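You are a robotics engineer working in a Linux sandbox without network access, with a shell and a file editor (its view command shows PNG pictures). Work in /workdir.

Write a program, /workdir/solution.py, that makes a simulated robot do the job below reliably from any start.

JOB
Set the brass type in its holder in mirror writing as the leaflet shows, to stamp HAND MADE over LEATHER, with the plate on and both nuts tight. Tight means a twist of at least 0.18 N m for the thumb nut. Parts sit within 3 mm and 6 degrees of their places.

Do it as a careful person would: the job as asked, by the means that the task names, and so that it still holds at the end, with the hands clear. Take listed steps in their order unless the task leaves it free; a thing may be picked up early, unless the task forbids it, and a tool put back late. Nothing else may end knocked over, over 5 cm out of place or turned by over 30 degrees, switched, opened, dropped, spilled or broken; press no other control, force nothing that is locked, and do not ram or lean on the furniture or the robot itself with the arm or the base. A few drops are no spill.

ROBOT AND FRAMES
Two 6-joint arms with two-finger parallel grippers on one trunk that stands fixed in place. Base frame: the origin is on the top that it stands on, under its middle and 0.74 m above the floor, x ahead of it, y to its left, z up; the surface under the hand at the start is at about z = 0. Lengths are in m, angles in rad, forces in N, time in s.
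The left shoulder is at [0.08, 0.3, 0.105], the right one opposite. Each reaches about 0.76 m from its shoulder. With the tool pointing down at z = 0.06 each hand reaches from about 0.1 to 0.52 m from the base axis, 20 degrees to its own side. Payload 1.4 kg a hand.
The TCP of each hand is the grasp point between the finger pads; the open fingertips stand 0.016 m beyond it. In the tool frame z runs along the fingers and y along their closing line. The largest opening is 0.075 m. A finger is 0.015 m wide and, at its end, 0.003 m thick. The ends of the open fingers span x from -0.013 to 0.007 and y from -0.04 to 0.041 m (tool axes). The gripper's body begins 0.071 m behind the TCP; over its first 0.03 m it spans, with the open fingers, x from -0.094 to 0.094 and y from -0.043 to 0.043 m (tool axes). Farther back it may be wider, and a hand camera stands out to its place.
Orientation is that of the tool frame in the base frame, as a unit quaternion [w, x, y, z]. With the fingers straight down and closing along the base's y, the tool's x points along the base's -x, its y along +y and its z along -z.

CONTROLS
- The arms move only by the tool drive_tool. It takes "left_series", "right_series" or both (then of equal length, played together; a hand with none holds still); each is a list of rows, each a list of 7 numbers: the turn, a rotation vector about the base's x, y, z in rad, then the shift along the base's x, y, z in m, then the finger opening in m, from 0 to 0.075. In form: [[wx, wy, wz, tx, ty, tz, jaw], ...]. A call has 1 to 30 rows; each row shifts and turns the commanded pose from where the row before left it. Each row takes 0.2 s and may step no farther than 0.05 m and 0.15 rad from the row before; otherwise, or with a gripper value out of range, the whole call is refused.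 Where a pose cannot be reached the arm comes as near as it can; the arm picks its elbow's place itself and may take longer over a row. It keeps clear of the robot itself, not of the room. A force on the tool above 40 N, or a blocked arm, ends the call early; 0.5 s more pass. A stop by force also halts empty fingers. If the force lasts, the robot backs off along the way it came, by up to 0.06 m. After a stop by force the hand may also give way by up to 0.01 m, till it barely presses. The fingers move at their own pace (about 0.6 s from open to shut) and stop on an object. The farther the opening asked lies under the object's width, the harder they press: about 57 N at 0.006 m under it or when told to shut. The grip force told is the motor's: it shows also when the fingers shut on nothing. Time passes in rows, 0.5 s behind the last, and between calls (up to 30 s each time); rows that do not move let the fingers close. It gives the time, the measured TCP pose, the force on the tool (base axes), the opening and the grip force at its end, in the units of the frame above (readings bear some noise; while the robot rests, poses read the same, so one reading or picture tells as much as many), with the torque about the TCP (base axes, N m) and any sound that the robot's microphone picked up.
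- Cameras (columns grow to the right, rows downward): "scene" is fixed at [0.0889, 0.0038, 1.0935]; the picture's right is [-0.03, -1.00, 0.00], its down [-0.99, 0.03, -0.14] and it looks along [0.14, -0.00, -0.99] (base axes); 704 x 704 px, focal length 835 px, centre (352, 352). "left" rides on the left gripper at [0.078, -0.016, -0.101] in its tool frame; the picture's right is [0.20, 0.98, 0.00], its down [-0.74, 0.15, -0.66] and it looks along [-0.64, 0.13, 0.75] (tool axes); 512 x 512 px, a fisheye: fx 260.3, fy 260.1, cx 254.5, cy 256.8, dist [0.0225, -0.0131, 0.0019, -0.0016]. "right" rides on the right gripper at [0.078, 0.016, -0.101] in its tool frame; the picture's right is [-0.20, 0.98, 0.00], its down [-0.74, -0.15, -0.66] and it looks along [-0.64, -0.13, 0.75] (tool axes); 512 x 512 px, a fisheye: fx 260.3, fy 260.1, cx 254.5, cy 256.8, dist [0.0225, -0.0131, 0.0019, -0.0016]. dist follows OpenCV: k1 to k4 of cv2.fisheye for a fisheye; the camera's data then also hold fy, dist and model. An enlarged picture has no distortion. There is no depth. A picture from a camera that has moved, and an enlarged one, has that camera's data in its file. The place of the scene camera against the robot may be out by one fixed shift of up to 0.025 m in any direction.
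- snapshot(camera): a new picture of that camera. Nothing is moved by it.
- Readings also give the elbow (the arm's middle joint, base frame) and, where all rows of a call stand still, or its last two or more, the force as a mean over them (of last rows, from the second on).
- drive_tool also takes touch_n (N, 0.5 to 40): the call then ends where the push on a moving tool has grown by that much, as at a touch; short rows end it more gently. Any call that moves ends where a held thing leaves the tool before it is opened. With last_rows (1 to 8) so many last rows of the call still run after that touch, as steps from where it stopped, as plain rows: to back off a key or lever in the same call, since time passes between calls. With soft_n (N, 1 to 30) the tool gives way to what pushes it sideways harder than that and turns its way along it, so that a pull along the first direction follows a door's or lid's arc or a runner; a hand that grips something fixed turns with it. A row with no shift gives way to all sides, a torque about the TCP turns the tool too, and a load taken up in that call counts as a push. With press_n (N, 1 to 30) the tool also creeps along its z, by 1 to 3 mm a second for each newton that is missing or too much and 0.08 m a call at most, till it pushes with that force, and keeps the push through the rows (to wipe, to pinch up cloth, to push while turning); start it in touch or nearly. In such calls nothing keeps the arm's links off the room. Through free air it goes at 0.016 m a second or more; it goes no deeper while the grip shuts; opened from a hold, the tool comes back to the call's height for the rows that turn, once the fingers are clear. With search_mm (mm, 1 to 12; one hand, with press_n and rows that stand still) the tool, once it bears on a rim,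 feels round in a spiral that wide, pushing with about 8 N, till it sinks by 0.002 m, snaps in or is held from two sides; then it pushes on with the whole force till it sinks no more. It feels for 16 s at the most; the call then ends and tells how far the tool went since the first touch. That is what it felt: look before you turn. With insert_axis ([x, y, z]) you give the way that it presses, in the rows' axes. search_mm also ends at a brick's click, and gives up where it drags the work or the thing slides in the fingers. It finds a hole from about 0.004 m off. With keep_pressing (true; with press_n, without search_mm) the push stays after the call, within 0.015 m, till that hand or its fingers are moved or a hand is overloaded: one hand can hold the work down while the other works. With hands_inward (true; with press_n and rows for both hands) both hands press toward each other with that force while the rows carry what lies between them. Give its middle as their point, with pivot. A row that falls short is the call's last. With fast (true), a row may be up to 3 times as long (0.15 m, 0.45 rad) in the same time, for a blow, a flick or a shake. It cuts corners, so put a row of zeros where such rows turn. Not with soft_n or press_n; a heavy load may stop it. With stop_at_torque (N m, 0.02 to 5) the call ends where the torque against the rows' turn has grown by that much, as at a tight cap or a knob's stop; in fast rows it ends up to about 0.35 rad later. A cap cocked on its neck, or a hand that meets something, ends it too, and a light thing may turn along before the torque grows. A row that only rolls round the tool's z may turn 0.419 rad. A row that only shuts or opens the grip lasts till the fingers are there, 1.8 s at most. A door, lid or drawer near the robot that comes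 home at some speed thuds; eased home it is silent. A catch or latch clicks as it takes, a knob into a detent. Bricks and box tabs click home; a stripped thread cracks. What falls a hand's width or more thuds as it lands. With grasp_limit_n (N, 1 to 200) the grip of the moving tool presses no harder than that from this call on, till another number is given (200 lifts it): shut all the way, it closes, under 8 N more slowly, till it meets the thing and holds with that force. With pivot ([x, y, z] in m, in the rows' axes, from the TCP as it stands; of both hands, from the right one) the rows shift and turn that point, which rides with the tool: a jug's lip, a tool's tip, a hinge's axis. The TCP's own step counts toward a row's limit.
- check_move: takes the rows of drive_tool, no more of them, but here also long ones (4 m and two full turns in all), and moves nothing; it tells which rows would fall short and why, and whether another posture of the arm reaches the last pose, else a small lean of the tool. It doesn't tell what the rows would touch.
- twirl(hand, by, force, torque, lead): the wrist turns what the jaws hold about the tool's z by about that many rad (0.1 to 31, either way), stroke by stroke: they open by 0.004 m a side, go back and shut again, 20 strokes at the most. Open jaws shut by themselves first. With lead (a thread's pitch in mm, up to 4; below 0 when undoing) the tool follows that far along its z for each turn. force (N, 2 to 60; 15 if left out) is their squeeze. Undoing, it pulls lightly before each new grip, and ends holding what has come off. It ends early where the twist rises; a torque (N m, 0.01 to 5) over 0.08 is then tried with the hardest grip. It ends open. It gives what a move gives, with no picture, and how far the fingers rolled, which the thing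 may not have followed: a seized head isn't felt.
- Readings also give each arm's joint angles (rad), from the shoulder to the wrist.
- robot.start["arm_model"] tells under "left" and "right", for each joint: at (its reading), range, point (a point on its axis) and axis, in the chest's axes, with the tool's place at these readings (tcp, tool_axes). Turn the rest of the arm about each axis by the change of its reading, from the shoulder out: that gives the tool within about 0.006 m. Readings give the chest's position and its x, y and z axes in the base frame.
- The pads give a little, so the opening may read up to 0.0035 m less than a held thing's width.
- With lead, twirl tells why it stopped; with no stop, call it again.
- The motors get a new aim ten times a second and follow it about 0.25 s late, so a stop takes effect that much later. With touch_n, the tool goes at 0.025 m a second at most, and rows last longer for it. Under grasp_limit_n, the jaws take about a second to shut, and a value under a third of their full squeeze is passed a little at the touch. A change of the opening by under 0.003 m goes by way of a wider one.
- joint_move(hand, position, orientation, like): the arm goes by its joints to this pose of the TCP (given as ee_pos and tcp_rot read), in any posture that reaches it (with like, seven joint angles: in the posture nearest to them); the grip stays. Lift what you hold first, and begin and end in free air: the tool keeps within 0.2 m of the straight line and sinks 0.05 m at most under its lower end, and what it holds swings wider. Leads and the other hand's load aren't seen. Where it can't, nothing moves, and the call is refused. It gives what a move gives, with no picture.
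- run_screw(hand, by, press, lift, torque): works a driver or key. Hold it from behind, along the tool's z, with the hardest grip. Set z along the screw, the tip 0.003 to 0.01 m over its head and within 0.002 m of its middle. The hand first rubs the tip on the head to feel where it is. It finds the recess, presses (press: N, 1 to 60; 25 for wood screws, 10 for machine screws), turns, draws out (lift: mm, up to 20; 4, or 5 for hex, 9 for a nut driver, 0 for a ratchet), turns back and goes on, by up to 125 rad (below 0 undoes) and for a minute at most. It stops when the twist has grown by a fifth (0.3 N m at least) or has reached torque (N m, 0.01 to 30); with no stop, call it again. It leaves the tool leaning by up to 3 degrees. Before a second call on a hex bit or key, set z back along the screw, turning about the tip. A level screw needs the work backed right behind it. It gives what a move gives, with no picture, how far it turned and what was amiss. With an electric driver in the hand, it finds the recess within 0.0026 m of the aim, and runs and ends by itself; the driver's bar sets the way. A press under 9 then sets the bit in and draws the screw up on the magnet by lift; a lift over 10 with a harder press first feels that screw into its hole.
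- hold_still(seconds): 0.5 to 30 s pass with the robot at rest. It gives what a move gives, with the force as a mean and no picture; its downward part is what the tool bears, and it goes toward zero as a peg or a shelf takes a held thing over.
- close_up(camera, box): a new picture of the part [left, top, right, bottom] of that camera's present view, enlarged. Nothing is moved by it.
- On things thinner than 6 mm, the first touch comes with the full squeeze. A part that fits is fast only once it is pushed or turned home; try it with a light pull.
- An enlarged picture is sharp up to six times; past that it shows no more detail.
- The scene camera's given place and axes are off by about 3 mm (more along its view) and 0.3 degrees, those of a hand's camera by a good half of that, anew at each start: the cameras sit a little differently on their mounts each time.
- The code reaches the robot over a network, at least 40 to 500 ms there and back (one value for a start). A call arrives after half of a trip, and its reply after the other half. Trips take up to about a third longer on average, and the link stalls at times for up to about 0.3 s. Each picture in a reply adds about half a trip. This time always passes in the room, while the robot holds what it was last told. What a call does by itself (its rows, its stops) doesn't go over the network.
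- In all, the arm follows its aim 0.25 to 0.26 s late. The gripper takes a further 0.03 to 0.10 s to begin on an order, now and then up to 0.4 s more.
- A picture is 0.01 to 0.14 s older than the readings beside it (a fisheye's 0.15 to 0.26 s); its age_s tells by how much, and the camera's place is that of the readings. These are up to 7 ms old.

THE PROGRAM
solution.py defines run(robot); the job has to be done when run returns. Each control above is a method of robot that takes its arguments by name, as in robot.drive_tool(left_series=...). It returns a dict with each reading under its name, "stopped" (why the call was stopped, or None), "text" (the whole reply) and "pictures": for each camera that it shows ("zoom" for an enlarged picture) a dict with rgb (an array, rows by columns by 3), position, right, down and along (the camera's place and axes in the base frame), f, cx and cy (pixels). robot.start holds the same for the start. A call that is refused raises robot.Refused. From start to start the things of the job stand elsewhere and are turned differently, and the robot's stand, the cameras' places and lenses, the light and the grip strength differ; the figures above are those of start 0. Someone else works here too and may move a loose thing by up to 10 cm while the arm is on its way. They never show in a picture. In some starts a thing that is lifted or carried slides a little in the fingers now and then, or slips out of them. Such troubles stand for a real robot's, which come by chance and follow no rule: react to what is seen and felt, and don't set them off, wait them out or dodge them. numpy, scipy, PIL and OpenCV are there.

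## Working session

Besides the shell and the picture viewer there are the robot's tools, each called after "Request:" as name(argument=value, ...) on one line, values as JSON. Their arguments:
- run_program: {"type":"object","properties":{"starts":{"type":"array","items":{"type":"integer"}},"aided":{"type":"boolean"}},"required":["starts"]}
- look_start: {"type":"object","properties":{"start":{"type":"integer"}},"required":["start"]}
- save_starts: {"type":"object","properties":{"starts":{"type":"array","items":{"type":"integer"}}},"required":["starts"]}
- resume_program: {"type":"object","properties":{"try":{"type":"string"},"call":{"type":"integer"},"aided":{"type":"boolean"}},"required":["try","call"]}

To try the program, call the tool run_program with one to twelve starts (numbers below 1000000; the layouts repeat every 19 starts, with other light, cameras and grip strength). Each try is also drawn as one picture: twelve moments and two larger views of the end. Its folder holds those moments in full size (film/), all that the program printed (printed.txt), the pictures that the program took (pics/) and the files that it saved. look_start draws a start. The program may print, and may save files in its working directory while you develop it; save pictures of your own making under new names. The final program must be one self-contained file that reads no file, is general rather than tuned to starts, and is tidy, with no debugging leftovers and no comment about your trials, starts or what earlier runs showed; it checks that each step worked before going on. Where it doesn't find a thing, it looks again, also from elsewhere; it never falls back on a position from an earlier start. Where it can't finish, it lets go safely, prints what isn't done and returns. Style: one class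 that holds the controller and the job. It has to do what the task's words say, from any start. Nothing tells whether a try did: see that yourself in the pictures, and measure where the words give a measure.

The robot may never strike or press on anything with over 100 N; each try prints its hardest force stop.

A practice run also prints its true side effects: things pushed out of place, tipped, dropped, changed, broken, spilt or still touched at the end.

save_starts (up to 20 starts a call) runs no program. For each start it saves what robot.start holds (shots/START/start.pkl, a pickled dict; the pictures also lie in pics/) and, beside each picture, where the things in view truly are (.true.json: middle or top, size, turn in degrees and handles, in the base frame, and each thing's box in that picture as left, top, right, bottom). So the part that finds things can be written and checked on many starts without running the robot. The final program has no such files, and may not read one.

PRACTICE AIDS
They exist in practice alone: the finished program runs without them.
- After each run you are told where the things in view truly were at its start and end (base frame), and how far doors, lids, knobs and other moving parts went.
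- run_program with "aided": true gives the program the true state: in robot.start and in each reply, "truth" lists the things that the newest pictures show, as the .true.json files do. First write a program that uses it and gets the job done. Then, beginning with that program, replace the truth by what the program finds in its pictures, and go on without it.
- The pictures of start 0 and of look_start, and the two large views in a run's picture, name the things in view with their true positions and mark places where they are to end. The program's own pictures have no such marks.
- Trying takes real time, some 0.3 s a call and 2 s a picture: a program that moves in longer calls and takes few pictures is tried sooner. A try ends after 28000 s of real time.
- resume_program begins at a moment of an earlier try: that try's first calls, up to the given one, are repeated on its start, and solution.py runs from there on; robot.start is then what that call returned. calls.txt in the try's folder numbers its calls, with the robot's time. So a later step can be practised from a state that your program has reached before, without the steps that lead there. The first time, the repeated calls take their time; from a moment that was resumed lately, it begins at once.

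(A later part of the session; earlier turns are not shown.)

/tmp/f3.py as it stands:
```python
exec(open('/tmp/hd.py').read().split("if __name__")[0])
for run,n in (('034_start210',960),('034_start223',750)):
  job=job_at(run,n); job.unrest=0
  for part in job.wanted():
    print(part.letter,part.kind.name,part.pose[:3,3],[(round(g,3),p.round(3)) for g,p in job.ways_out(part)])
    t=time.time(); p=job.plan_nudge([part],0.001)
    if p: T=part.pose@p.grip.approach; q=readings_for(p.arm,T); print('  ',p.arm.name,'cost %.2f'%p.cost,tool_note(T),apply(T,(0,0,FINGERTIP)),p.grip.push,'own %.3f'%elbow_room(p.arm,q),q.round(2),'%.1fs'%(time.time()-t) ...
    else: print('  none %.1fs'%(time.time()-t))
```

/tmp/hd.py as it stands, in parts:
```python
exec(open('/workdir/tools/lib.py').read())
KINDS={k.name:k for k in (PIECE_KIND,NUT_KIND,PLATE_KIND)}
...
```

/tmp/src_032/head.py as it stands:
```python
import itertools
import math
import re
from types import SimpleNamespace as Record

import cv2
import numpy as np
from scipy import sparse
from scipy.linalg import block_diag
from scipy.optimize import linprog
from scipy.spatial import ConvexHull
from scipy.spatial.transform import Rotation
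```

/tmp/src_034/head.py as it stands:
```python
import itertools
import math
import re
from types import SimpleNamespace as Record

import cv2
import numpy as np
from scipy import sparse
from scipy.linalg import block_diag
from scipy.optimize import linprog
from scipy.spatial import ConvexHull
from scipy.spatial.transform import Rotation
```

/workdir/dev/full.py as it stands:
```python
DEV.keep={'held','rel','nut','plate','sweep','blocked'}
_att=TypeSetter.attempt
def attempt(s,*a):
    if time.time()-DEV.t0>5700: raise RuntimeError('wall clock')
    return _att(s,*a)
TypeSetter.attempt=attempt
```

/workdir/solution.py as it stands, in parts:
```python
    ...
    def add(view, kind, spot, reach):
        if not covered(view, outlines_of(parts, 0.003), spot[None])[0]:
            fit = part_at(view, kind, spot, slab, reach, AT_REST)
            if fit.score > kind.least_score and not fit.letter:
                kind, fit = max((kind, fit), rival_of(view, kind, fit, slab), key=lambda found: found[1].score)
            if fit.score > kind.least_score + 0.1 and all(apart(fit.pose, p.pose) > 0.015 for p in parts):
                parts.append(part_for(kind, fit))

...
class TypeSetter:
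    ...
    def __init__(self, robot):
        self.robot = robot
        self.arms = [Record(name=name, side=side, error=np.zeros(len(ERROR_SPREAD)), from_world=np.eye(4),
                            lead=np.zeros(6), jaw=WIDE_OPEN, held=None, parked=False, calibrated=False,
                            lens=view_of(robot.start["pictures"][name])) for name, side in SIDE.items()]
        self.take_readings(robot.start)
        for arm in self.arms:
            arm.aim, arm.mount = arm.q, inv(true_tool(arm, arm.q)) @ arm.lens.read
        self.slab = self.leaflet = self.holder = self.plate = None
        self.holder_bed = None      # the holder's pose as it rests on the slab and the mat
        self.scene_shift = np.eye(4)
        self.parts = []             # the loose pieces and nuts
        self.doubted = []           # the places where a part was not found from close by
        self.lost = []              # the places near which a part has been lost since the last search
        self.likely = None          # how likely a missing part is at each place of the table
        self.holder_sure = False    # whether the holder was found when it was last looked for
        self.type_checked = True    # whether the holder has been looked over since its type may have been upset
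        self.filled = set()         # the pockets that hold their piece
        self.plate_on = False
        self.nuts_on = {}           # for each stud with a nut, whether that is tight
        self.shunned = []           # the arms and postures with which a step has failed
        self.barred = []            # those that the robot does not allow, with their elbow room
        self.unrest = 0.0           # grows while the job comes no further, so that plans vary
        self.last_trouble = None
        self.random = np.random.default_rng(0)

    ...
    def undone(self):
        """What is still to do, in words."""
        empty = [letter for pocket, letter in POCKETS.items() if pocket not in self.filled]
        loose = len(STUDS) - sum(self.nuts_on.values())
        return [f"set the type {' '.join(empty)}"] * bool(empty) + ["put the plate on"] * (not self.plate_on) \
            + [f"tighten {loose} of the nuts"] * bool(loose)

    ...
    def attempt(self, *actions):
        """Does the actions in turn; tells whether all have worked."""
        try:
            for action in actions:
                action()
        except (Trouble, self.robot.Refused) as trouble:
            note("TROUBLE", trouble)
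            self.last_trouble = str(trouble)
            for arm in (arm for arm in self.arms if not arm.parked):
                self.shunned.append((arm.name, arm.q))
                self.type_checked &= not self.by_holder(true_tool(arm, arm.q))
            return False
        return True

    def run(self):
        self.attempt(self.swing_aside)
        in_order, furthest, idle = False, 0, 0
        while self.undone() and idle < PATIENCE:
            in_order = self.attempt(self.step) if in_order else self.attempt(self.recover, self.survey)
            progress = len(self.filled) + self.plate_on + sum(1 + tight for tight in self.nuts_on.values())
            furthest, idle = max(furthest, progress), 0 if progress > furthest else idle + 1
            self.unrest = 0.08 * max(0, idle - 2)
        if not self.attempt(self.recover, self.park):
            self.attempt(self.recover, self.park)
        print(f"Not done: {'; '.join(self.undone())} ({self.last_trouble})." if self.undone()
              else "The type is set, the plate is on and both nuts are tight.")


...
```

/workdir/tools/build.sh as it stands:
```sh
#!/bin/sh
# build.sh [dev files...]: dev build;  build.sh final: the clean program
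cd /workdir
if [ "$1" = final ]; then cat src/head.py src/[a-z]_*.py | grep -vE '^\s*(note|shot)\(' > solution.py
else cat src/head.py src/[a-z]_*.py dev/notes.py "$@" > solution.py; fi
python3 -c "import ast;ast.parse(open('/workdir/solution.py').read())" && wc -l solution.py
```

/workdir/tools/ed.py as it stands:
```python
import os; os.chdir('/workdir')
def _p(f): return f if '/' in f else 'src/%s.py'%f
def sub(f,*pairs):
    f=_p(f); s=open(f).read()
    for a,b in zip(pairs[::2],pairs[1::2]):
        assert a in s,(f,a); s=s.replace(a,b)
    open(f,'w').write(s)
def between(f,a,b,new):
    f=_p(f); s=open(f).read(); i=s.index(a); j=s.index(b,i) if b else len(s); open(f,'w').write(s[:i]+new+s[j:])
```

```bash
cd /workdir && cat > /tmp/np.py <<'E'
import re,glob
for f in sorted(glob.glob('/workdir/runs/03[2345]_*/log.txt')):
    L=open(f).read().split('\n'); innut=False; seq=[]
    for l in L:
        m=re.match(r'\d+ \S+ take (\S+)',l)
        if m:
            if seq: print(f.split('/')[3],' '.join(seq)); seq=[]
            innut=m[1]=='nut'
        if innut:
            m=re.match(r'\d+ \S+ pushed \[\s*(\S+)\s+(\S+)\s+(\S+)',l)
            if m: seq.append('P%.1f(%.1f)'%(float(m[3]),max(abs(float(m[1])),abs(float(m[2])))))
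            m=re.match(r'\d+ \S+ over \[\s*(\S+)\s+(\S+)\s+(\S+)',l)
            if m: seq.append('o%.1f'%float(m[3]))
            m=re.match(r'\d+ \S+ nut share \S+ \[\s*(\S+)\s+(\S+)\s+(\S+)',l)
            if m: seq.append('h%.1f'%float(m[3]))
            if 'TROUBLE' in l: seq.append('T!')
    if seq: print(f.split('/')[3],' '.join(seq))
E
python3 /tmp/np.py | grep P | cut -c1-190
```

```text
032_start107 o11.8 o13.1 P7.1(0.3) h1.0 T!
032_start107 o13.2 o13.6 o12.5 P4.2(0.8) h5.5 h3.2 h1.6 h0.4 h0.1
032_start47 o9.2 o13.3 P7.2(0.7) o13.6 P5.1(0.7) h4.5 h2.3 h0.3 h-0.3 h-1.4
032_start54 o9.7 o11.9 P7.9(0.7) o11.0 P1.9(0.6) o12.7 P9.1(1.8) o12.6 P-0.2(1.1) o11.8 P0.7(0.7) o11.9 P0.9(0.7) o12.3 P1.1(0.2) o11.0 P-0.1(0.6) o12.0 P1.4(1.1) o13.5 P-0.1(0.6) o10.4 P9.0
032_start54 o10.0 P4.5(1.4) h4.8 h2.1 h-0.2 h-1.3 h-1.3
032_start58 o13.9 o13.0 P6.9(0.2)
032_start60 o12.9 o13.0 o12.5 o12.4 o12.3 P6.0(1.3) h7.2 h3.8 h-0.0 h-1.3 h-2.1
032_start70 o14.2 o12.1 o13.5 P5.3(0.6) h4.6 h2.4 h-0.2 h-1.4 h-0.9
032_start70 o10.3 o10.8 P7.5(1.1) o12.8 o11.6 P-0.5(0.5) o11.8 o12.6 o11.5 P0.8(0.8) o11.7 P0.2(0.2) o10.9 P9.0(2.0) o12.0 P8.9(1.0) o12.4 P9.4(1.9) o12.8 P9.0(2.7) o12.3 P0.1(1.1) o12.3 P8.
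032_start72 o12.2 o12.6 P8.0(0.2) T!
032_start72 o12.2 o11.2 o12.2 P9.7(0.8) o12.1 o12.0 P7.8(0.6) o9.2 P8.9(0.7) o12.1 P9.2(1.6) o13.4 o10.6 P8.6(0.7) o12.7 P5.5(1.0)
033_start32 o10.7 P5.5(0.1) h4.4 T! h1.7 T! h2.3 T! h2.5 h-0.2 h-1.6 h-2.0
033_start32 o12.0 P1.8(1.3) h-1.7
033_start32 o11.9 o12.2 o11.8 P4.7(0.2) h3.1 h1.7 h-0.1 h-1.0 h-1.8 h-2.5
033_start34 o12.3 o11.5 P4.3(1.0) h5.0 T! h2.7 h0.6 h-0.8 h-0.3
033_start34 o11.7 P3.0(1.4) h3.0 h0.9 h-0.5 h-1.9 h-0.6 h-2.0 h-1.3
033_start64 o12.9 o13.2 P10.1(0.9) o10.6 o12.8 P8.8(1.4) o9.8 o12.4 o10.4 o12.1 P8.3(2.5) o12.4 P1.3(1.2) h0.7
033_start64 o12.2 o11.0 P8.2(0.8) o12.3 o12.0 o11.3 o12.1 o10.9 P7.3(2.1) o12.3 P5.1(0.5) h3.5 T! h2.4 T! h3.2 h0.2 h-0.9 h0.1
033_start64 o10.3 P2.6(1.4) h-1.7
033_start70 o9.4 o11.4 P8.3(0.9) o11.4 o13.7 P9.0(0.8) o12.2 o11.4 P9.1(1.5) o13.8 o8.9 o13.2 P9.0(1.0) o11.2 P4.8(1.6) h4.9 T! h1.2 T! h1.3 T! h0.6 T! h0.6 T!
033_start71 o11.4 P2.2(1.0) h-2.6
033_start71 o12.2 o11.4 P10.1(0.6) o11.9 P8.9(0.7) o11.1 P10.1(1.0) o12.9 P9.4(0.7) o11.1 P3.9(2.0) h2.9 T! h2.1 T! h3.3 h0.9 T! h0.3 T!
033_start72 o11.6 o12.1 P6.2(0.4) h4.5 T! h3.6 h1.1 h-0.3 h0.2 h-0.1
033_start72 o11.8 P5.6(1.3) T! T! T! T! T!
034_start209 o14.0 P7.3(0.8) o13.3 P13.2(0.4) o11.2 P9.3(1.8) o12.8 o12.8 P12.8(0.8) o9.7 P4.9(0.9) h5.2 h3.6 h2.2 h2.8 T! h2.1 h3.7 h2.5 T! h-0.7 h-1.0 h-1.4 h-0.9
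034_start209 o12.7 P9.4(1.1) o10.7 o12.8 P5.0(1.5) h5.0 h2.8 h0.5 h-0.5 h-0.6
034_start210 o12.3 o10.6 P4.7(1.0) h4.5 h4.5 h3.7 h1.8 h1.4 h1.4 h1.4 h0.6 h0.1 h0.6
034_start211 o13.8 o11.9 P5.2(0.5) h3.5 h1.1 h-1.0 h-1.6 h-1.4
034_start211 o13.0 o12.6 o11.7 P5.8(0.5) h7.1 h4.4 h1.3 h0.8 h-0.8
034_start212 o11.8 o12.8 P8.0(0.7) o11.1 P5.0(0.4) h4.5 h2.2 h0.1 h-0.9 h-1.1
034_start212 o12.3 P8.3(0.7) o11.8 P5.2(0.9) h3.0 h1.2 h-0.1 h-1.7 h-2.2 h-1.6
034_start214 o10.6 o13.4 P4.8(0.8) h5.3 h2.6 h0.8 h-0.5 h-2.6
034_start214 o11.3 P5.5(0.1) h4.3 h2.0 h-0.7 h-1.8 h-1.6
034_start216 o10.9 o11.2 P7.5(0.8) o13.0 o12.1 o12.0 P5.4(0.8) h4.2 h1.7 h-0.5 h-1.2 h-0.9
034_start216 o10.9 o11.3 o12.3 o11.0 o12.1 o12.6 o11.4 P4.5(1.5) h6.5 h6.2 h6.2 h6.0 h5.2 h5.4 h4.9 h3.1 h1.7 h1.2 h0.9
034_start222 o13.5 o13.6 o12.5 o11.2 P6.4(0.9) h4.1 h2.3 h0.3 h-0.5 h-0.8
034_start222 o12.5 P0.6(0.4) h-1.2
034_start224 o10.7 o13.4 P5.5(0.6) h4.7 h2.5 h-0.2 h-0.6 h-0.4
034_start224 o10.9 P4.4(0.9) h4.7 h2.6 h1.0 h-1.0 h-0.9
034_start225 o11.2 P5.0(0.6) h5.1 T! h0.8 h0.2 h-1.8 h-2.9 h-2.4
034_start225 o12.1 o12.0 P5.9(0.9) h6.7 h4.3 h1.6 h0.9 h-1.5
035_start209 o12.7 P5.1(0.9) h5.2 h2.4 h-0.1 h-1.2 h-0.4
035_start209 o12.4 P4.8(0.9) h3.9 h1.1 h-1.0 h-1.1 h-0.2
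035_start210 o12.1 P5.0(0.5) h4.9 h1.9 h-0.1 h-1.0 h-1.0
035_start216 o12.7 P8.3(1.0) o11.8 o7.0 o7.5 P6.0(0.7) h5.0 h3.0 h1.8 h0.2 h-0.5 h-0.5
```

```bash
cd /workdir && python3 - <<'E'
import sys; sys.path.insert(0,'/workdir/tools')
from ed import *
sub('j_job','''            self.last_trouble = str(trouble)
''','''            print(f"A step has failed: {trouble}.")
''','''        print(f"Not done: {'; '.join(self.undone())} ({self.last_trouble})." if self.undone()
              else "The type is set, the plate is on and both nuts are tight.")
''','''        undone = "; ".join(self.undone())
        print(f"Not done: {undone}." if undone else "The type is set, the plate is on and both nuts are tight.")
''')
sub('g_motion','''        self.last_trouble = None
''','')
E
sed -i 's/5700/4900/' dev/full.py
cat > tools/lint.py <<'E'
import ast,builtins,re,sys
src=open('/workdir/solution.py').read(); t=ast.parse(src)
defs=set(dir(builtins)); 
for n in ast.walk(t):
    if isinstance(n,(ast.FunctionDef,ast.ClassDef)): defs.add(n.name)
    elif isinstance(n,ast.Name) and not isinstance(n.ctx,ast.Load): defs.add(n.id)
    elif isinstance(n,ast.arg): defs.add(n.arg)
    elif isinstance(n,ast.alias): defs.add((n.asname or n.name).split('.')[0])
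    elif isinstance(n,ast.ExceptHandler) and n.name: defs.add(n.name)
print('undefined',{n.id for n in ast.walk(t) if isinstance(n,ast.Name) and isinstance(n.ctx,ast.Load)}-defs)
words=re.findall(r'[A-Za-z_]\w*',src)
from collections import Counter
c=Counter(words)
top=[n.name for n in ast.walk(t) if isinstance(n,(ast.FunctionDef,ast.ClassDef))]+[x.id for n in t.body if isinstance(n,ast.Assign) for tg in n.targets for x in ast.walk(tg) if isinstance(x,ast.Name)]+[(a.asname or a.name) for n in t.body if isinstance(n,(ast.Import,ast.ImportFrom)) for a in n.names]
print('unused',[w for w in top if c[w]<2])
for f in ast.walk(t):
    if isinstance(f,ast.FunctionDef):
        st={n.id for n in ast.walk(f) if isinstance(n,ast.Name) and isinstance(n.ctx,ast.Store)}|{a.arg for a in ast.walk(f) if isinstance(a,ast.arg)}
        ld={n.id for n in ast.walk(f) if isinstance(n,ast.Name) and isinstance(n.ctx,ast.Load)}
        if u:=st-ld-{'_'}: print('unused local',f.name,u)
attrs={n.attr for n in ast.walk(t) if isinstance(n,ast.Attribute) and isinstance(n.ctx,ast.Load)}
print('stored, never read',{n.attr for n in ast.walk(t) if isinstance(n,ast.Attribute) and isinstance(n.ctx,ast.Store)}-attrs)
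kw={k.arg for n in ast.walk(t) if isinstance(n,ast.Call) and getattr(n.func,'id','') in('Record','changed','kind_of') for k in n.keywords}
print('fields never read',kw-attrs)
L=src.split('\n'); print('long',[(i+1,len(l)) for i,l in enumerate(L) if len(l)>130], sum(len(l)>120 for l in L), len(L))
print('classes',[n.name for n in ast.walk(t) if isinstance(n,ast.ClassDef)])
E
sh tools/build.sh final && python3 tools/lint.py; python3 /tmp/f3.py 2>&1 | tail; for d in runs/034_*; do echo $d $(cat $d/printed.txt | tail -1 | cut -c1-150); done
```

```text
2634 solution.py
undefined set()
unused ['__init__']
unused local rows_for {'self'}
unused local add_parts {'view'}
unused local fit_held {'self'}
unused local read_held {'likeness'}
stored, never read set()
fields never read {None, 'rgb', 'moves'}
long [(272, 131), (745, 133), (1754, 135), (1880, 132), (2570, 134)] 49 2635
classes ['Trouble', 'TypeSetter']
None nut [0.1862 0.3262 0.0052] [(np.float64(0.019), array([ 0.  ,  0.05, -0.  ])), (np.float64(0.019), array([-0.019,  0.046, -0.   ])), (np.float64(0.011), array([-0.028,  0.028, -0.   ]))]
   left cost 3.02 pitch -0 side 32 head -100 [0.1819 0.2981 0.0042] [ 0.0001  0.056  -0.    ] own 0.037 [ 0.19  0.08  0.79 -0.38  0.15  1.34] 1.8s
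A piece [0.1212 0.2556 0.0126] [(np.float64(0.057), array([-0.019, -0.046,  0.   ])), (np.float64(0.055), array([ 0.  , -0.05,  0.  ])), (np.float64(0.052), array([0.046, 0.019, 0.   ])), (np.float64(0.045), array([0.035, 0.035, 0.   ])), (np.float64(0.028), array([ 0.012, -0.028,  0.   ]))]
   right cost 3.62 pitch 0 side -48 head 20 [0.101  0.24   0.0047] [0.0395 0.0397 0.    ] own 0.003 [ 1.49  0.53  0.36 -1.73  0.35  1.86] 2.1s
None piece [ 0.1164 -0.2957  0.0078] [(np.float64(0.057), array([-0.  ,  0.05,  0.  ])), (np.float64(0.043), array([-0.019,  0.046,  0.   ])), (np.float64(0.042), array([0.019, 0.046, 0.   ])), (np.float64(0.033), array([ 0.019, -0.046,  0.   ])), (np.float64(0.033), array([0.025, 0.025, 0.   ]))]
  none 2.2s
runs/034_start209 The type is set, the plate is on and both nuts are tight.
runs/034_start210
runs/034_start211 The type is set, the plate is on and both nuts are tight.
runs/034_start212 The type is set, the plate is on and both nuts are tight.
runs/034_start214 The type is set, the plate is on and both nuts are tight.
runs/034_start216
runs/034_start221 Not done: set the type NOTES.md base_dev.py dev e1.py e2.py e3.py kin.py pics runs shots solution.py src start0 tools trk.py truth_all.txt L; put the plate on; tighten 2 of the nuts (a piece does not go into its pocket).
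runs/034_start222 Not done: tighten 1 of the nuts (the fingers did not get round a nut).
runs/034_start223 Not done: set the type A H; put the plate on; tighten 2 of the nuts (no part that is needed is found within reach).
runs/034_start224 The type is set, the plate is on and both nuts are tight.
runs/034_start225 The type is set, the plate is on and both nuts are tight.
runs/034_start227 Not done: set the type D A E H E *; put the plate on; tighten 2 of the nuts (a piece is not where it was).
```

```bash
cd /workdir && sh tools/build.sh dev/full.py && rm -rf /tmp/src_036 && cp -r src /tmp/src_036 && df -h /workdir | tail -1
```

```text
2747 solution.py
/dev/vda        252G   13G   69G  16% /
```

Request:
run_program(starts=[305,308,310,311,312,313,314,315,316,317,321,322])

```text
start 305: the program ran to its end; ended at 1967 s after 924 calls; force stops 0; side effects: none; picture: runs/036_start305/film.png
truly, at the start (base frame, m): type holder middle [0.255, 0.055, 0.027], turned -90.0 degrees; letter h type middle [0.356, -0.11, 0.025], turned 149.0 degrees; letter a type middle [0.355, -0.277, 0.025], turned 28.0 degrees; letter n type middle [0.47, 0.367, 0.008], turned 13.0 degrees; letter d type middle [0.262, 0.229, 0.025], turned 63.0 degrees; letter m type middle [0.313, 0.441, 0.013], turned 59.0 degrees; letter a type middle [0.39, 0.308, 0.025], turned -96.0 degrees; letter d type middle [0.378, 0.439, 0.009], turned 38.0 degrees; letter e type middle [0.152, 0.095, 0.009], turned 75.0 degrees; diamond type middle [0.456, 0.184, 0.013], turned -78.0 degrees; letter l type middle [0.447, -0.098, 0.013], turned -153.0 degrees; letter e type middle [0.16, 0.007, 0.008], turned -162.0 degrees; letter a type middle [0.221, -0.189, 0.025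], turned -168.0 degrees; letter t type middle [0.212, -0.222, 0.025], turned -99.0 degrees; letter h type middle [0.159, -0.051, 0.008], turned 145.0 degrees; letter e type middle [0.463, -0.24, 0.013], turned -153.0 degrees
truly, at the end (base frame, m): type holder middle [0.255, 0.055, 0.027], turned -90.0 degrees; letter h type middle [0.272, -0.021, 0.033], turned 91.0 degrees; letter a type middle [0.272, 0.093, 0.033], turned -90.0 degrees; letter n type middle [0.272, 0.017, 0.033], turned 90.0 degrees; letter d type middle [0.272, 0.036, 0.033], turned -90.0 degrees; letter m type middle [0.272, 0.074, 0.033], turned -90.0 degrees; letter a type middle [0.238, 0.036, 0.033], turned -90.0 degrees; letter d type middle [0.272, 0.112, 0.033], turned -90.0 degrees; letter e type middle [0.152, 0.095, 0.009], turned 75.0 degrees; diamond type middle [0.238, -0.021, 0.033], turned -90.0 degrees; letter l type middle [0.238, -0.002, 0.033], turned -90.0 degrees; letter e type middle [0.238, 0.093, 0.033], turned -91.0 degrees; letter a type middle [0.272, -0.002, 0.033], turned -90.0 degrees; letter t type middle [0.238, 0.055, 0.033], turned -90.0 degrees; letter h type middle [0.238, 0.074, 0.033], turned -90.0 degrees; letter e type middle [0.238, 0.017, 0.033], turned -90.0 degrees
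A step has failed: a piece is not where it was.
A step has failed: a piece is not where it was.
A step has failed: a piece is not where it was.
A step has failed: a piece is not where it was.
A step has failed: no part that is needed is found within reach.
A step has failed: no part that is needed is found within reach.
A step has failed: no part that is needed is found within reach.
A step has failed: no part that is needed is found within reach.
A step has failed: no part that is needed is found within reach.
A step has failed: no part that is needed is found within reach.
A step has failed: no part that is needed is found within reach.
A step has failed: no part that is needed is found within reach.
A step has failed: no part that is needed is found within reach.
A step has failed: no part that is needed is found within reach.
A step has failed: no part that is needed is found within reach.
A step has failed: no part that is needed is found within reach.
A step has failed: no part that is needed is found within reach.
A step has failed: no part that is needed is found within reach.
A step has failed: no part that is needed is found within reach.
Not done: set the type E; put the plate on; tighten 2 of the nuts.

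start 308: the program ran to its end; ended at 1617 s after 797 calls; force stops 0; side effects: none; picture: runs/036_start308/film.png
truly, at the start (base frame, m): type holder middle [0.305, -0.095, 0.027], turned -90.0 degrees; letter h type middle [0.501, -0.242, 0.013], turned 164.0 degrees; letter a type middle [0.386, -0.331, 0.025], turned -21.0 degrees; letter n type middle [0.222, -0.115, 0.013], turned -8.0 degrees; letter d type middle [0.526, 0.099, 0.008], turned 3.0 degrees; letter m type middle [0.302, 0.191, 0.025], turned 50.0 degrees; letter a type middle [0.246, 0.289, 0.008], turned 72.0 degrees; letter d type middle [0.244, 0.196, 0.025], turned 152.0 degrees; letter e type middle [0.423, 0.172, 0.025], turned -122.0 degrees; diamond type middle [0.511, -0.025, 0.008], turned 158.0 degrees; letter l type middle [0.462, -0.444, 0.025], turned 30.0 degrees; letter e type middle [0.244, -0.077, 0.025], turned -24.0 degrees; letter a type middle [0.479, -0.365, 0.025], turned 163.0 degrees; letter t type middle [0.508, -0.145, 0.013], turned 87.0 degrees; letter h type middle [0.417, -0.411, 0.025], turned -55.0 degrees; letter e type middle [0.178, -0.302, 0.013], turned 13.0 degrees
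truly, at the end (base frame, m): type holder middle [0.305, -0.095, 0.027], turned -90.0 degrees; letter h type middle [0.322, -0.171, 0.033], turned -90.0 degrees; letter a type middle [0.322, -0.152, 0.033], turned -90.0 degrees; letter n type middle [0.322, -0.133, 0.033], turned 90.0 degrees; letter d type middle [0.323, -0.038, 0.033], turned -90.0 degrees; letter m type middle [0.322, -0.076, 0.033], turned -90.0 degrees; letter a type middle [0.288, -0.114, 0.033], turned -90.0 degrees; letter d type middle [0.322, -0.114, 0.033], turned -90.0 degrees; letter e type middle [0.322, -0.019, 0.033], turned -90.0 degrees; diamond type middle [0.288, -0.171, 0.033], turned 90.0 degrees; letter l type middle [0.288, -0.152, 0.033], turned -90.0 degrees; letter e type middle [0.288, -0.133, 0.033], turned -91.0 degrees; letter a type middle [0.323, -0.057, 0.033], turned -90.0 degrees; letter t type middle [0.288, -0.095, 0.033], turned -90.0 degrees; letter h type middle [0.288, -0.076, 0.033], turned 90.0 degrees; letter e type middle [0.289, -0.057, 0.033], turned -90.0 degrees
A step has failed: a piece is not where it was.
A step has failed: a part slipped out of the fingers.
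The type is set, the plate is on and both nuts are tight.

start 310: the program ran to its end; ended at 1337 s after 710 calls; force stops 0; side effects: none; picture: runs/036_start310/film.png
truly, at the start (base frame, m): type holder middle [0.255, 0.005, 0.027], turned -90.0 degrees; letter a type middle [0.475, -0.229, 0.008], turned -86.0 degrees; letter n type middle [0.32, 0.02, 0.025], turned 36.0 degrees; letter d type middle [0.324, 0.262, 0.025], turned -48.0 degrees; letter m type middle [0.191, 0.219, 0.025], turned -164.0 degrees; letter a type middle [0.325, 0.338, 0.025], turned 108.0 degrees; letter d type middle [0.135, 0.013, 0.013], turned -173.0 degrees; letter e type middle [0.199, -0.052, 0.025], turned 162.0 degrees; diamond type middle [0.487, 0.244, 0.013], turned 107.0 degrees; letter l type middle [0.318, 0.076, 0.025], turned 37.0 degrees; letter e type middle [0.204, -0.228, 0.025], turned -95.0 degrees; letter a type middle [0.4, -0.289, 0.025], turned 25.0 degrees; letter t type middle [0.201, -0.27, 0.025], turned -50.0 degrees; letter h type middle [0.454, -0.139, 0.013], turned 102.0 degrees; letter e type middle [0.354, -0.227, 0.025], turned 25.0 degrees; letter r type middle [0.134, 0.199, 0.013], turned 116.0 degrees
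truly, at the end (base frame, m): type holder middle [0.255, 0.005, 0.027], turned -90.0 degrees; letter h type middle [0.238, 0.023, 0.033], turned 90.0 degrees; letter a type middle [0.272, -0.052, 0.033], turned -90.0 degrees; letter n type middle [0.272, -0.033, 0.033], turned 90.0 degrees; letter d type middle [0.272, -0.015, 0.033], turned -90.0 degrees; letter m type middle [0.272, 0.024, 0.033], turned -90.0 degrees; letter a type middle [0.238, -0.015, 0.033], turned -90.0 degrees; letter d type middle [0.273, 0.061, 0.033], turned -90.0 degrees; letter e type middle [0.238, 0.043, 0.033], turned -90.0 degrees; diamond type middle [0.238, -0.071, 0.033], turned 90.0 degrees; letter l type middle [0.238, -0.053, 0.033], turned -90.0 degrees; letter e type middle [0.238, -0.034, 0.033], turned -90.0 degrees; letter a type middle [0.272, 0.043, 0.033], turned -90.0 degrees; letter t type middle [0.238, 0.004, 0.033], turned -90.0 degrees; letter h type middle [0.272, -0.072, 0.033], turned 90.0 degrees; letter e type middle [0.273, 0.081, 0.033], turned -90.0 degrees
The type is set, the plate is on and both nuts are tight.

start 311: the program ran to its end; ended at 3063 s after 1137 calls; force stops 0; side effects: none; picture: runs/036_start311/film.png
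truly, at the start (base frame, m): type holder middle [0.218, -0.051, 0.025], turned 71.0 degrees; letter h type middle [0.221, -0.23, 0.013], turned -147.0 degrees; letter a type middle [0.518, -0.114, 0.008], turned 37.0 degrees; letter n type middle [0.332, 0.134, 0.025], turned 180.0 degrees; letter d type middle [0.246, 0.347, 0.025], turned 66.0 degrees; letter m type middle [0.519, 0.255, 0.013], turned 123.0 degrees; letter a type middle [0.364, 0.351, 0.025], turned 177.0 degrees; letter d type middle [0.365, 0.136, 0.025], turned -85.0 degrees; letter e type middle [0.357, 0.269, 0.025], turned 97.0 degrees; diamond type middle [0.217, 0.297, 0.013], turned 27.0 degrees; letter l type middle [0.279, -0.268, 0.025], turned -14.0 degrees; letter e type middle [0.433, -0.236, 0.025], turned -62.0 degrees; letter a type middle [0.394, -0.326, 0.025], turned -41.0 degrees; letter t type middle [0.38, 0.07, 0.025], turned 65.0 degrees; letter e type middle [0.198, -0.275, 0.009], turned 75.0 degrees; letter r type middle [0.248, 0.116, 0.025], turned -6.0 degrees
truly, at the end (base frame, m): type holder middle [0.212, -0.05, 0.024], turned 72.0 degrees; letter h type middle [0.219, 0.028, 0.031], turned -108.0 degrees; letter a type middle [0.184, -0.08, 0.026], turned 72.0 degrees; letter n type middle [0.207, -0.008, 0.029], turned 72.0 degrees; letter d type middle [0.201, -0.026, 0.028], turned 72.0 degrees; letter m type middle [0.189, -0.063, 0.027], turned 72.0 degrees; letter a type middle [0.213, 0.01, 0.03], turned 72.0 degrees; letter d type middle [0.178, -0.099, 0.025], turned 72.0 degrees; letter e type middle [0.239, -0.019, 0.033], turned 72.0 degrees; diamond type middle [0.204, -0.127, 0.029], turned -108.0 degrees; letter l type middle [0.245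, -0.001, 0.034], turned 72.0 degrees; letter e type middle [0.172, -0.117, 0.025], turned 72.0 degrees; letter a type middle [0.233, -0.037, 0.032], turned 72.0 degrees; letter t type middle [0.227, -0.055, 0.032], turned 72.0 degrees; letter h type middle [0.222, -0.073, 0.031], turned 72.0 degrees; letter e type middle [0.216, -0.091, 0.03], turned 72.0 degrees
A step has failed: a piece is not where it was.
A step has failed: no part that is needed is found within reach.
A step has failed: a piece is not where it was.
A step has failed: a piece is not where it was.
A step has failed: a piece is not where it was.
A step has failed: no part that is needed is found within reach.
CRASH Traceback (most recent call last):
  File "solution.py", line 2720, in run
    try: main(job)
         ~~~~^^^^^
  File "solution.py", line 2724, in main
    job.run()
    ~~~~~~~^^
  File "solution.py", line 2682, in run
    if not self.attempt(self.recover, self.park):
           ~~~~~~~~~~~~^^^^^^^^^^^^^^^^^^^^^^^^^
  File "solution.py", line 2745, in attempt
    if time.time()-DEV.t0>4900: raise RuntimeError('wall clock')
                                ^^^^^^^^^^^^^^^^^^^^^^^^^^^^^^^^
RuntimeError: wall clock

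start 312: the program ran to its end; ended at 1510 s after 716 calls; force stops 0; side effects: none; picture: runs/036_start312/film.png
truly, at the start (base frame, m): type holder middle [0.305, 0.005, 0.027], turned -90.0 degrees; letter h type middle [0.407, -0.368, 0.008], turned -112.0 degrees; letter a type middle [0.243, -0.026, 0.025], turned -88.0 degrees; letter n type middle [0.501, 0.312, 0.013], turned -55.0 degrees; letter d type middle [0.542, 0.259, 0.013], turned -55.0 degrees; letter m type middle [0.497, 0.219, 0.009], turned 160.0 degrees; letter a type middle [0.176, 0.19, 0.013], turned -102.0 degrees; letter d type middle [0.442, 0.313, 0.025], turned 59.0 degrees; letter e type middle [0.205, 0.12, 0.013], turned 66.0 degrees; diamond type middle [0.268, 0.333, 0.025], turned 101.0 degrees; letter l type middle [0.517, -0.074, 0.008], turned 144.0 degrees; letter e type middle [0.222, -0.306, 0.013], turned -136.0 degrees; letter a type middle [0.25, -0.265, 0.025], turned 103.0 degrees; letter t type middle [0.517, -0.273, 0.009], turned 71.0 degrees; letter h type middle [0.237, -0.136, 0.025], turned 85.0 degrees; letter e type middle [0.213, -0.231, 0.013], turned 46.0 degrees
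truly, at the end (base frame, m): type holder middle [0.305, 0.005, 0.027], turned -90.0 degrees; letter h type middle [0.322, -0.071, 0.033], turned -89.0 degrees; letter a type middle [0.322, -0.052, 0.033], turned -89.0 degrees; letter n type middle [0.322, -0.033, 0.033], turned -90.0 degrees; letter d type middle [0.322, 0.062, 0.033], turned -91.0 degrees; letter m type middle [0.322, 0.024, 0.033], turned -91.0 degrees; letter a type middle [0.322, 0.043, 0.033], turned -88.0 degrees; letter d type middle [0.322, -0.014, 0.033], turned -90.0 degrees; letter e type middle [0.322, 0.081, 0.033], turned -90.0 degrees; diamond type middle [0.288, 0.081, 0.033], turned 90.0 degrees; letter l type middle [0.288, -0.052, 0.033], turned -90.0 degrees; letter e type middle [0.288, -0.033, 0.033], turned -90.0 degrees; letter a type middle [0.288, -0.014, 0.033], turned -90.0 degrees; letter t type middle [0.288, 0.005, 0.033], turned -90.0 degrees; letter h type middle [0.288, 0.024, 0.033], turned 89.0 degrees; letter e type middle [0.288, 0.043, 0.033], turned -90.0 degrees
A step has failed: a piece is not where it was.
The type is set, the plate is on and both nuts are tight.

start 313: the program ran to its end; ended at 1296 s after 661 calls; force stops 0; side effects: none; picture: runs/036_start313/film.png
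truly, at the start (base frame, m): type holder middle [0.305, -0.045, 0.027], turned -90.0 degrees; letter h type middle [0.214, -0.075, 0.013], turned -149.0 degrees; letter a type middle [0.297, -0.368, 0.025], turned -147.0 degrees; letter n type middle [0.205, 0.027, 0.013], turned 47.0 degrees; letter d type middle [0.377, -0.059, 0.025], turned 56.0 degrees; letter m type middle [0.218, -0.164, 0.013], turned 134.0 degrees; letter a type middle [0.28, 0.143, 0.025], turned 73.0 degrees; letter d type middle [0.404, 0.289, 0.025], turned 158.0 degrees; diamond type middle [0.245, 0.093, 0.025], turned 20.0 degrees; letter l type middle [0.372, -0.167, 0.025], turned 102.0 degrees; letter e type middle [0.389, -0.353, 0.025], turned 154.0 degrees; letter a type middle [0.373, -0.125, 0.025], turned 155.0 degrees; letter t type middle [0.294, -0.271, 0.025], turned 144.0 degrees; letter h type middle [0.324, -0.33, 0.025], turned -78.0 degrees; letter e type middle [0.511, -0.084, 0.013], turned 9.0 degrees; diamond type middle [0.266, 0.196, 0.025], turned -180.0 degrees
truly, at the end (base frame, m): type holder middle [0.303, -0.045, 0.027], turned -91.0 degrees; letter h type middle [0.287, -0.026, 0.033], turned -91.0 degrees; letter a type middle [0.286, -0.064, 0.033], turned -91.0 degrees; letter n type middle [0.32, -0.083, 0.033], turned 89.0 degrees; letter d type middle [0.32, -0.064, 0.033], turned -91.0 degrees; letter m type middle [0.32, -0.026, 0.033], turned -91.0 degrees; letter a type middle [0.319, -0.102, 0.033], turned -91.0 degrees; letter d type middle [0.321, 0.012, 0.033], turned -91.0 degrees; letter e type middle [0.286, -0.083, 0.033], turned -91.0 degrees; diamond type middle [0.288, 0.032, 0.033], turned 89.0 degrees; letter l type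 middle [0.285, -0.102, 0.033], turned -91.0 degrees; letter e type middle [0.287, -0.007, 0.033], turned -90.0 degrees; letter a type middle [0.321, -0.007, 0.033], turned -91.0 degrees; letter t type middle [0.286, -0.045, 0.033], turned -91.0 degrees; letter h type middle [0.319, -0.121, 0.033], turned -91.0 degrees; letter e type middle [0.321, 0.031, 0.033], turned -91.0 degrees
The type is set, the plate is on and both nuts are tight.

start 314: the program ran to its end; ended at 2353 s after 983 calls; force stops 0; side effects: none; picture: runs/036_start314/film.png
truly, at the start (base frame, m): type holder middle [0.305, -0.145, 0.027], turned -90.0 degrees; letter h type middle [0.268, -0.48, 0.025], turned 107.0 degrees; letter a type middle [0.212, -0.442, 0.013], turned -170.0 degrees; letter n type middle [0.446, 0.104, 0.025], turned 32.0 degrees; letter d type middle [0.234, 0.231, 0.013], turned -49.0 degrees; letter m type middle [0.479, 0.049, 0.025], turned -156.0 degrees; letter a type middle [0.527, 0.103, 0.013], turned -68.0 degrees; letter d type middle [0.184, 0.003, 0.013], turned -101.0 degrees; letter e type middle [0.201, -0.217, 0.013], turned -173.0 degrees; diamond type middle [0.34, 0.204, 0.025], turned 26.0 degrees; letter l type middle [0.181, -0.15, 0.013], turned 19.0 degrees; letter e type middle [0.239, -0.192, 0.025], turned 26.0 degrees; letter a type middle [0.393, -0.39, 0.025], turned 107.0 degrees; letter t type middle [0.378, -0.174, 0.025], turned -71.0 degrees; letter h type middle [0.515, -0.426, 0.013], turned 5.0 degrees; letter e type middle [0.446, -0.45, 0.025], turned 90.0 degrees
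truly, at the end (base frame, m): type holder middle [0.305, -0.145, 0.027], turned -90.0 degrees; letter h type middle [0.321, -0.221, 0.033], turned -90.0 degrees; letter a type middle [0.322, -0.202, 0.033], turned -90.0 degrees; letter n type middle [0.321, -0.183, 0.033], turned -90.0 degrees; letter d type middle [0.322, -0.088, 0.033], turned -90.0 degrees; letter m type middle [0.322, -0.126, 0.033], turned -90.0 degrees; letter a type middle [0.287, -0.164, 0.033], turned -90.0 degrees; letter d type middle [0.322, -0.164, 0.033], turned -90.0 degrees; letter e type middle [0.322, -0.069, 0.033], turned -90.0 degrees; diamond type middle [0.288, -0.069, 0.033], turned -90.0 degrees; letter l type middle [0.287, -0.202, 0.033], turned -91.0 degrees; letter e type middle [0.287, -0.107, 0.033], turned -91.0 degrees; letter a type middle [0.322, -0.107, 0.033], turned -90.0 degrees; letter t type middle [0.288, -0.145, 0.033], turned -90.0 degrees; letter h type middle [0.288, -0.126, 0.033], turned 90.0 degrees; letter e type middle [0.288, -0.183, 0.033], turned -91.0 degrees
A step has failed: a part slipped out of the fingers.
A step has failed: a part slipped out of the fingers.
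A step has failed: a part slipped out of the fingers.
A step has failed: something lies on a pocket.
A step has failed: a part slipped out of the fingers.
A step has failed: a piece is not where it was.
A step has failed: a piece is not where it was.
A step has failed: a part slipped out of the fingers.
A step has failed: there is no free way for the hand.
The type is set, the plate is on and both nuts are tight.

start 315: the program ran to its end; ended at 1789 s after 929 calls; force stops 0; side effects: none; picture: runs/036_start315/film.png
truly, at the start (base frame, m): type holder middle [0.255, -0.095, 0.027], turned -90.0 degrees; letter h type middle [0.377, -0.409, 0.025], turned 150.0 degrees; letter a type middle [0.155, -0.145, 0.013], turned 175.0 degrees; letter n type middle [0.194, 0.032, 0.025], turned -121.0 degrees; letter d type middle [0.133, 0.201, 0.013], turned -104.0 degrees; letter m type middle [0.348, 0.157, 0.025], turned 25.0 degrees; letter a type middle [0.192, 0.215, 0.025], turned 42.0 degrees; letter d type middle [0.354, 0.204, 0.025], turned 126.0 degrees; letter e type middle [0.467, -0.072, 0.008], turned 29.0 degrees; diamond type middle [0.36, 0.276, 0.013], turned 146.0 degrees; letter l type middle [0.172, -0.476, 0.008], turned 55.0 degrees; letter e type middle [0.388, -0.287, 0.025], turned -151.0 degrees; letter a type middle [0.166, -0.068, 0.008], turned -127.0 degrees; letter t type middle [0.45, -0.326, 0.013], turned -55.0 degrees; letter h type middle [0.334, -0.44, 0.025], turned 7.0 degrees; letter e type middle [0.311, -0.063, 0.025], turned -171.0 degrees
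truly, at the end (base frame, m): type holder middle [0.255, -0.095, 0.027], turned -90.0 degrees; letter h type middle [0.239, -0.076, 0.033], turned -90.0 degrees; letter a type middle [0.273, -0.057, 0.033], turned -90.0 degrees; letter n type middle [0.273, -0.133, 0.033], turned -90.0 degrees; letter d type middle [0.273, -0.038, 0.033], turned -90.0 degrees; letter m type middle [0.273, -0.076, 0.033], turned -90.0 degrees; letter a type middle [0.238, -0.114, 0.033], turned -90.0 degrees; letter d type middle [0.272, -0.114, 0.033], turned -90.0 degrees; letter e type middle [0.238, -0.056, 0.033], turned -90.0 degrees; diamond type middle [0.238, -0.171, 0.033], turned 89.0 degrees; letter l type middle [0.238, -0.152, 0.033], turned -90.0 degrees; letter e type middle [0.273, -0.019, 0.033], turned -90.0 degrees; letter a type middle [0.272, -0.152, 0.033], turned -91.0 degrees; letter t type middle [0.238, -0.094, 0.033], turned -90.0 degrees; letter h type middle [0.272, -0.171, 0.033], turned 90.0 degrees; letter e type middle [0.239, -0.133, 0.033], turned -90.0 degrees
A step has failed: a piece does not go into its pocket.
A step has failed: a piece is not where it was.
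The type is set, the plate is on and both nuts are tight.

start 316: the program ran to its end; ended at 1902 s after 824 calls; force stops 0; side effects: none; picture: runs/036_start316/film.png
truly, at the start (base frame, m): type holder middle [0.33, -0.18, 0.027], turned 94.0 degrees; letter h type middle [0.204, -0.217, 0.013], turned -167.0 degrees; letter a type middle [0.269, -0.486, 0.025], turned 88.0 degrees; letter n type middle [0.456, 0.189, 0.025], turned 108.0 degrees; letter d type middle [0.293, 0.179, 0.025], turned -33.0 degrees; letter m type middle [0.404, 0.169, 0.025], turned -23.0 degrees; letter a type middle [0.416, 0.119, 0.025], turned -125.0 degrees; letter d type middle [0.317, 0.222, 0.013], turned -92.0 degrees; letter e type middle [0.249, 0.075, 0.025], turned 113.0 degrees; diamond type middle [0.516, 0.11, 0.008], turned -173.0 degrees; letter l type middle [0.527, -0.395, 0.013], turned -54.0 degrees; letter e type middle [0.205, -0.415, 0.013], turned -79.0 degrees; letter a type middle [0.197, -0.006, 0.013], turned -60.0 degrees; letter t type middle [0.218, -0.305, 0.009], turned 107.0 degrees; letter h type middle [0.436, -0.339, 0.025], turned -89.0 degrees; letter e type middle [0.187, -0.335, 0.013], turned 167.0 degrees
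truly, at the end (base frame, m): type holder middle [0.33, -0.18, 0.027], turned 94.0 degrees; letter h type middle [0.349, -0.198, 0.033], turned 93.0 degrees; letter a type middle [0.316, -0.22, 0.033], turned 94.0 degrees; letter n type middle [0.311, -0.143, 0.033], turned 94.0 degrees; letter d type middle [0.312, -0.163, 0.033], turned 94.0 degrees; letter m type middle [0.315, -0.2, 0.033], turned 94.0 degrees; letter a type middle [0.309, -0.125, 0.033], turned 94.0 degrees; letter d type middle [0.317, -0.238, 0.033], turned 94.0 degrees; letter e type middle [0.319, -0.257, 0.033], turned 94.0 degrees; diamond type middle [0.342, -0.103, 0.033], turned -86.0 degrees; letter l type middle [0.344, -0.122, 0.033], turned 94.0 degrees; letter e type middle [0.345, -0.141, 0.033], turned 94.0 degrees; letter a type middle [0.346, -0.16, 0.033], turned 94.0 degrees; letter t type middle [0.348, -0.179, 0.033], turned 94.0 degrees; letter h type middle [0.308, -0.105, 0.033], turned 94.0 degrees; letter e type middle [0.35, -0.217, 0.033], turned 94.0 degrees
A step has failed: a piece is not where it was.
A step has failed: a part slipped out of the fingers.
A step has failed: the fingers did not get round a piece.
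The type is set, the plate is on and both nuts are tight.

start 317: the program ran to its end; ended at 2077 s after 1128 calls; force stops 0; side effects: none; picture: runs/036_start317/film.png
truly, at the start (base frame, m): type holder middle [0.189, 0.029, 0.024], turned -40.0 degrees; letter h type middle [0.28, -0.25, 0.025], turned -90.0 degrees; letter a type middle [0.279, -0.124, 0.025], turned 44.0 degrees; letter n type middle [0.365, -0.041, 0.025], turned -177.0 degrees; letter d type middle [0.485, 0.289, 0.025], turned -107.0 degrees; letter m type middle [0.525, 0.11, 0.008], turned 141.0 degrees; letter a type middle [0.397, 0.373, 0.008], turned -86.0 degrees; letter d type middle [0.358, 0.101, 0.025], turned 0.0 degrees; letter e type middle [0.447, 0.152, 0.025], turned -113.0 degrees; diamond type middle [0.278, 0.305, 0.025], turned 62.0 degrees; letter l type middle [0.446, -0.175, 0.025], turned -53.0 degrees; letter e type middle [0.384, -0.276, 0.025], turned -10.0 degrees; letter a type middle [0.355, -0.189, 0.025], turned -148.0 degrees; letter t type middle [0.439, -0.351, 0.025], turned -71.0 degrees; letter h type middle [0.192, -0.158, 0.013], turned 98.0 degrees; letter e type middle [0.265, -0.285, 0.025], turned 1.0 degrees
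truly, at the end (base frame, m): type holder middle [0.185, 0.029, 0.023], turned -40.0 degrees; letter h type middle [0.253, -0.007, 0.033], turned -40.0 degrees; letter a type middle [0.188, 0.004, 0.029], turned -40.0 degrees; letter n type middle [0.224, 0.017, 0.032], turned 140.0 degrees; letter d type middle [0.21, 0.03, 0.031], turned -40.0 degrees; letter m type middle [0.181, 0.054, 0.029], turned -40.0 degrees; letter a type middle [0.239, 0.005, 0.033], turned -40.0 degrees; letter d type middle [0.151, 0.078, 0.027], turned -40.0 degrees; letter e type middle [0.137, 0.091, 0.026], turned -40.0 degrees; diamond type middle [0.232, -0.033, 0.032], turned -40.0 degrees; letter l type middle [0.217, -0.021, 0.031], turned -40.0 degrees; letter e type middle [0.202, -0.009, 0.03], turned -40.0 degrees; letter a type middle [0.166, 0.066, 0.028], turned -40.0 degrees; letter t type middle [0.173, 0.016, 0.028], turned -40.0 degrees; letter h type middle [0.159, 0.028, 0.027], turned 140.0 degrees; letter e type middle [0.144, 0.04, 0.026], turned -40.0 degrees
The type is set, the plate is on and both nuts are tight.

start 321: the program ran to its end; ended at 2338 s after 1089 calls; force stops 0; side effects: none; picture: runs/036_start321/film.png
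truly, at the start (base frame, m): type holder middle [0.305, -0.095, 0.027], turned -90.0 degrees; letter h type middle [0.192, -0.143, 0.013], turned -135.0 degrees; letter a type middle [0.476, -0.343, 0.025], turned 92.0 degrees; letter n type middle [0.243, -0.056, 0.025], turned 65.0 degrees; letter d type middle [0.359, 0.207, 0.025], turned 47.0 degrees; letter m type middle [0.367, 0.016, 0.025], turned 154.0 degrees; letter a type middle [0.474, 0.136, 0.025], turned -172.0 degrees; letter d type middle [0.24, 0.13, 0.025], turned 120.0 degrees; letter e type middle [0.264, 0.254, 0.025], turned -15.0 degrees; diamond type middle [0.179, 0.028, 0.013], turned -52.0 degrees; letter l type middle [0.502, -0.238, 0.013], turned 122.0 degrees; letter e type middle [0.202, -0.232, 0.013], turned -144.0 degrees; letter a type middle [0.422, -0.375, 0.025], turned -174.0 degrees; letter h type middle [0.238, -0.463, 0.013], turned 6.0 degrees; letter e type middle [0.216, -0.339, 0.013], turned -76.0 degrees; letter r type middle [0.266, 0.291, 0.013], turned 127.0 degrees
truly, at the end (base frame, m): type holder middle [0.305, -0.095, 0.027], turned -90.0 degrees; letter h type middle [0.288, -0.076, 0.033], turned -90.0 degrees; letter a type middle [0.322, -0.153, 0.033], turned -90.0 degrees; letter n type middle [0.322, -0.133, 0.033], turned -90.0 degrees; letter d type middle [0.322, -0.038, 0.033], turned -90.0 degrees; letter m type middle [0.322, -0.077, 0.033], turned -90.0 degrees; letter a type middle [0.322, -0.057, 0.033], turned -90.0 degrees; letter d type middle [0.322, -0.114, 0.033], turned -90.0 degrees; letter e type middle [0.322, -0.019, 0.033], turned -90.0 degrees; diamond type middle [0.288, -0.019, 0.033], turned -90.0 degrees; letter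 l type middle [0.288, -0.153, 0.033], turned -90.0 degrees; letter e type middle [0.288, -0.133, 0.033], turned -90.0 degrees; letter a type middle [0.288, -0.115, 0.033], turned -90.0 degrees; letter t type middle [0.288, -0.095, 0.033], turned -90.0 degrees; letter h type middle [0.322, -0.172, 0.033], turned 90.0 degrees; letter e type middle [0.288, -0.057, 0.033], turned -90.0 degrees
A step has failed: a piece is not where it was.
A step has failed: the holder is not where it was.
A step has failed: something is in the way where a part was to stand.
A step has failed: a piece is not where it was.
A step has failed: the grip missed a piece.
A step has failed: a piece does not go into its pocket.
A step has failed: a piece is not where it was.
The type is set, the plate is on and both nuts are tight.

start 322: the program ran to its end; ended at 1564 s after 710 calls; force stops 0; side effects: none; picture: runs/036_start322/film.png
truly, at the start (base frame, m): type holder middle [0.305, -0.195, 0.027], turned -90.0 degrees; letter h type middle [0.503, -0.193, 0.013], turned -162.0 degrees; letter a type middle [0.39, -0.533, 0.025], turned 84.0 degrees; letter n type middle [0.256, -0.016, 0.025], turned -64.0 degrees; letter d type middle [0.262, 0.193, 0.013], turned -40.0 degrees; letter m type middle [0.185, -0.073, 0.013], turned -113.0 degrees; letter a type middle [0.439, 0.087, 0.025], turned -90.0 degrees; letter d type middle [0.217, -0.025, 0.013], turned 36.0 degrees; letter e type middle [0.205, -0.223, 0.008], turned 125.0 degrees; diamond type middle [0.451, 0.125, 0.025], turned 66.0 degrees; letter l type middle [0.512, -0.322, 0.013], turned 178.0 degrees; letter e type middle [0.176, -0.461, 0.013], turned -31.0 degrees; letter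 a type middle [0.208, -0.41, 0.013], turned -146.0 degrees; letter t type middle [0.372, -0.364, 0.025], turned -108.0 degrees; letter h type middle [0.193, -0.327, 0.013], turned -173.0 degrees; letter e type middle [0.448, -0.537, 0.025], turned 112.0 degrees
truly, at the end (base frame, m): type holder middle [0.304, -0.195, 0.027], turned -90.0 degrees; letter h type middle [0.321, -0.272, 0.033], turned -90.0 degrees; letter a type middle [0.321, -0.157, 0.033], turned -91.0 degrees; letter n type middle [0.32, -0.234, 0.033], turned -90.0 degrees; letter d type middle [0.321, -0.139, 0.033], turned -90.0 degrees; letter m type middle [0.322, -0.177, 0.033], turned -90.0 degrees; letter a type middle [0.32, -0.252, 0.033], turned -91.0 degrees; letter d type middle [0.321, -0.214, 0.033], turned -90.0 degrees; letter e type middle [0.288, -0.157, 0.033], turned -90.0 degrees; diamond type middle [0.288, -0.12, 0.033], turned 90.0 degrees; letter l type middle [0.287, -0.252, 0.033], turned -90.0 degrees; letter e type middle [0.287, -0.233, 0.033], turned -90.0 degrees; letter a type middle [0.287, -0.214, 0.033], turned -90.0 degrees; letter t type middle [0.287, -0.195, 0.033], turned -90.0 degrees; letter h type middle [0.288, -0.176, 0.033], turned -90.0 degrees; letter e type middle [0.322, -0.12, 0.033], turned -90.0 degrees
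A step has failed: something lies on a pocket.
A step has failed: the fingers did not get round a nut.
A step has failed: the fingers did not get round a nut.
The type is set, the plate is on and both nuts are tight.
```

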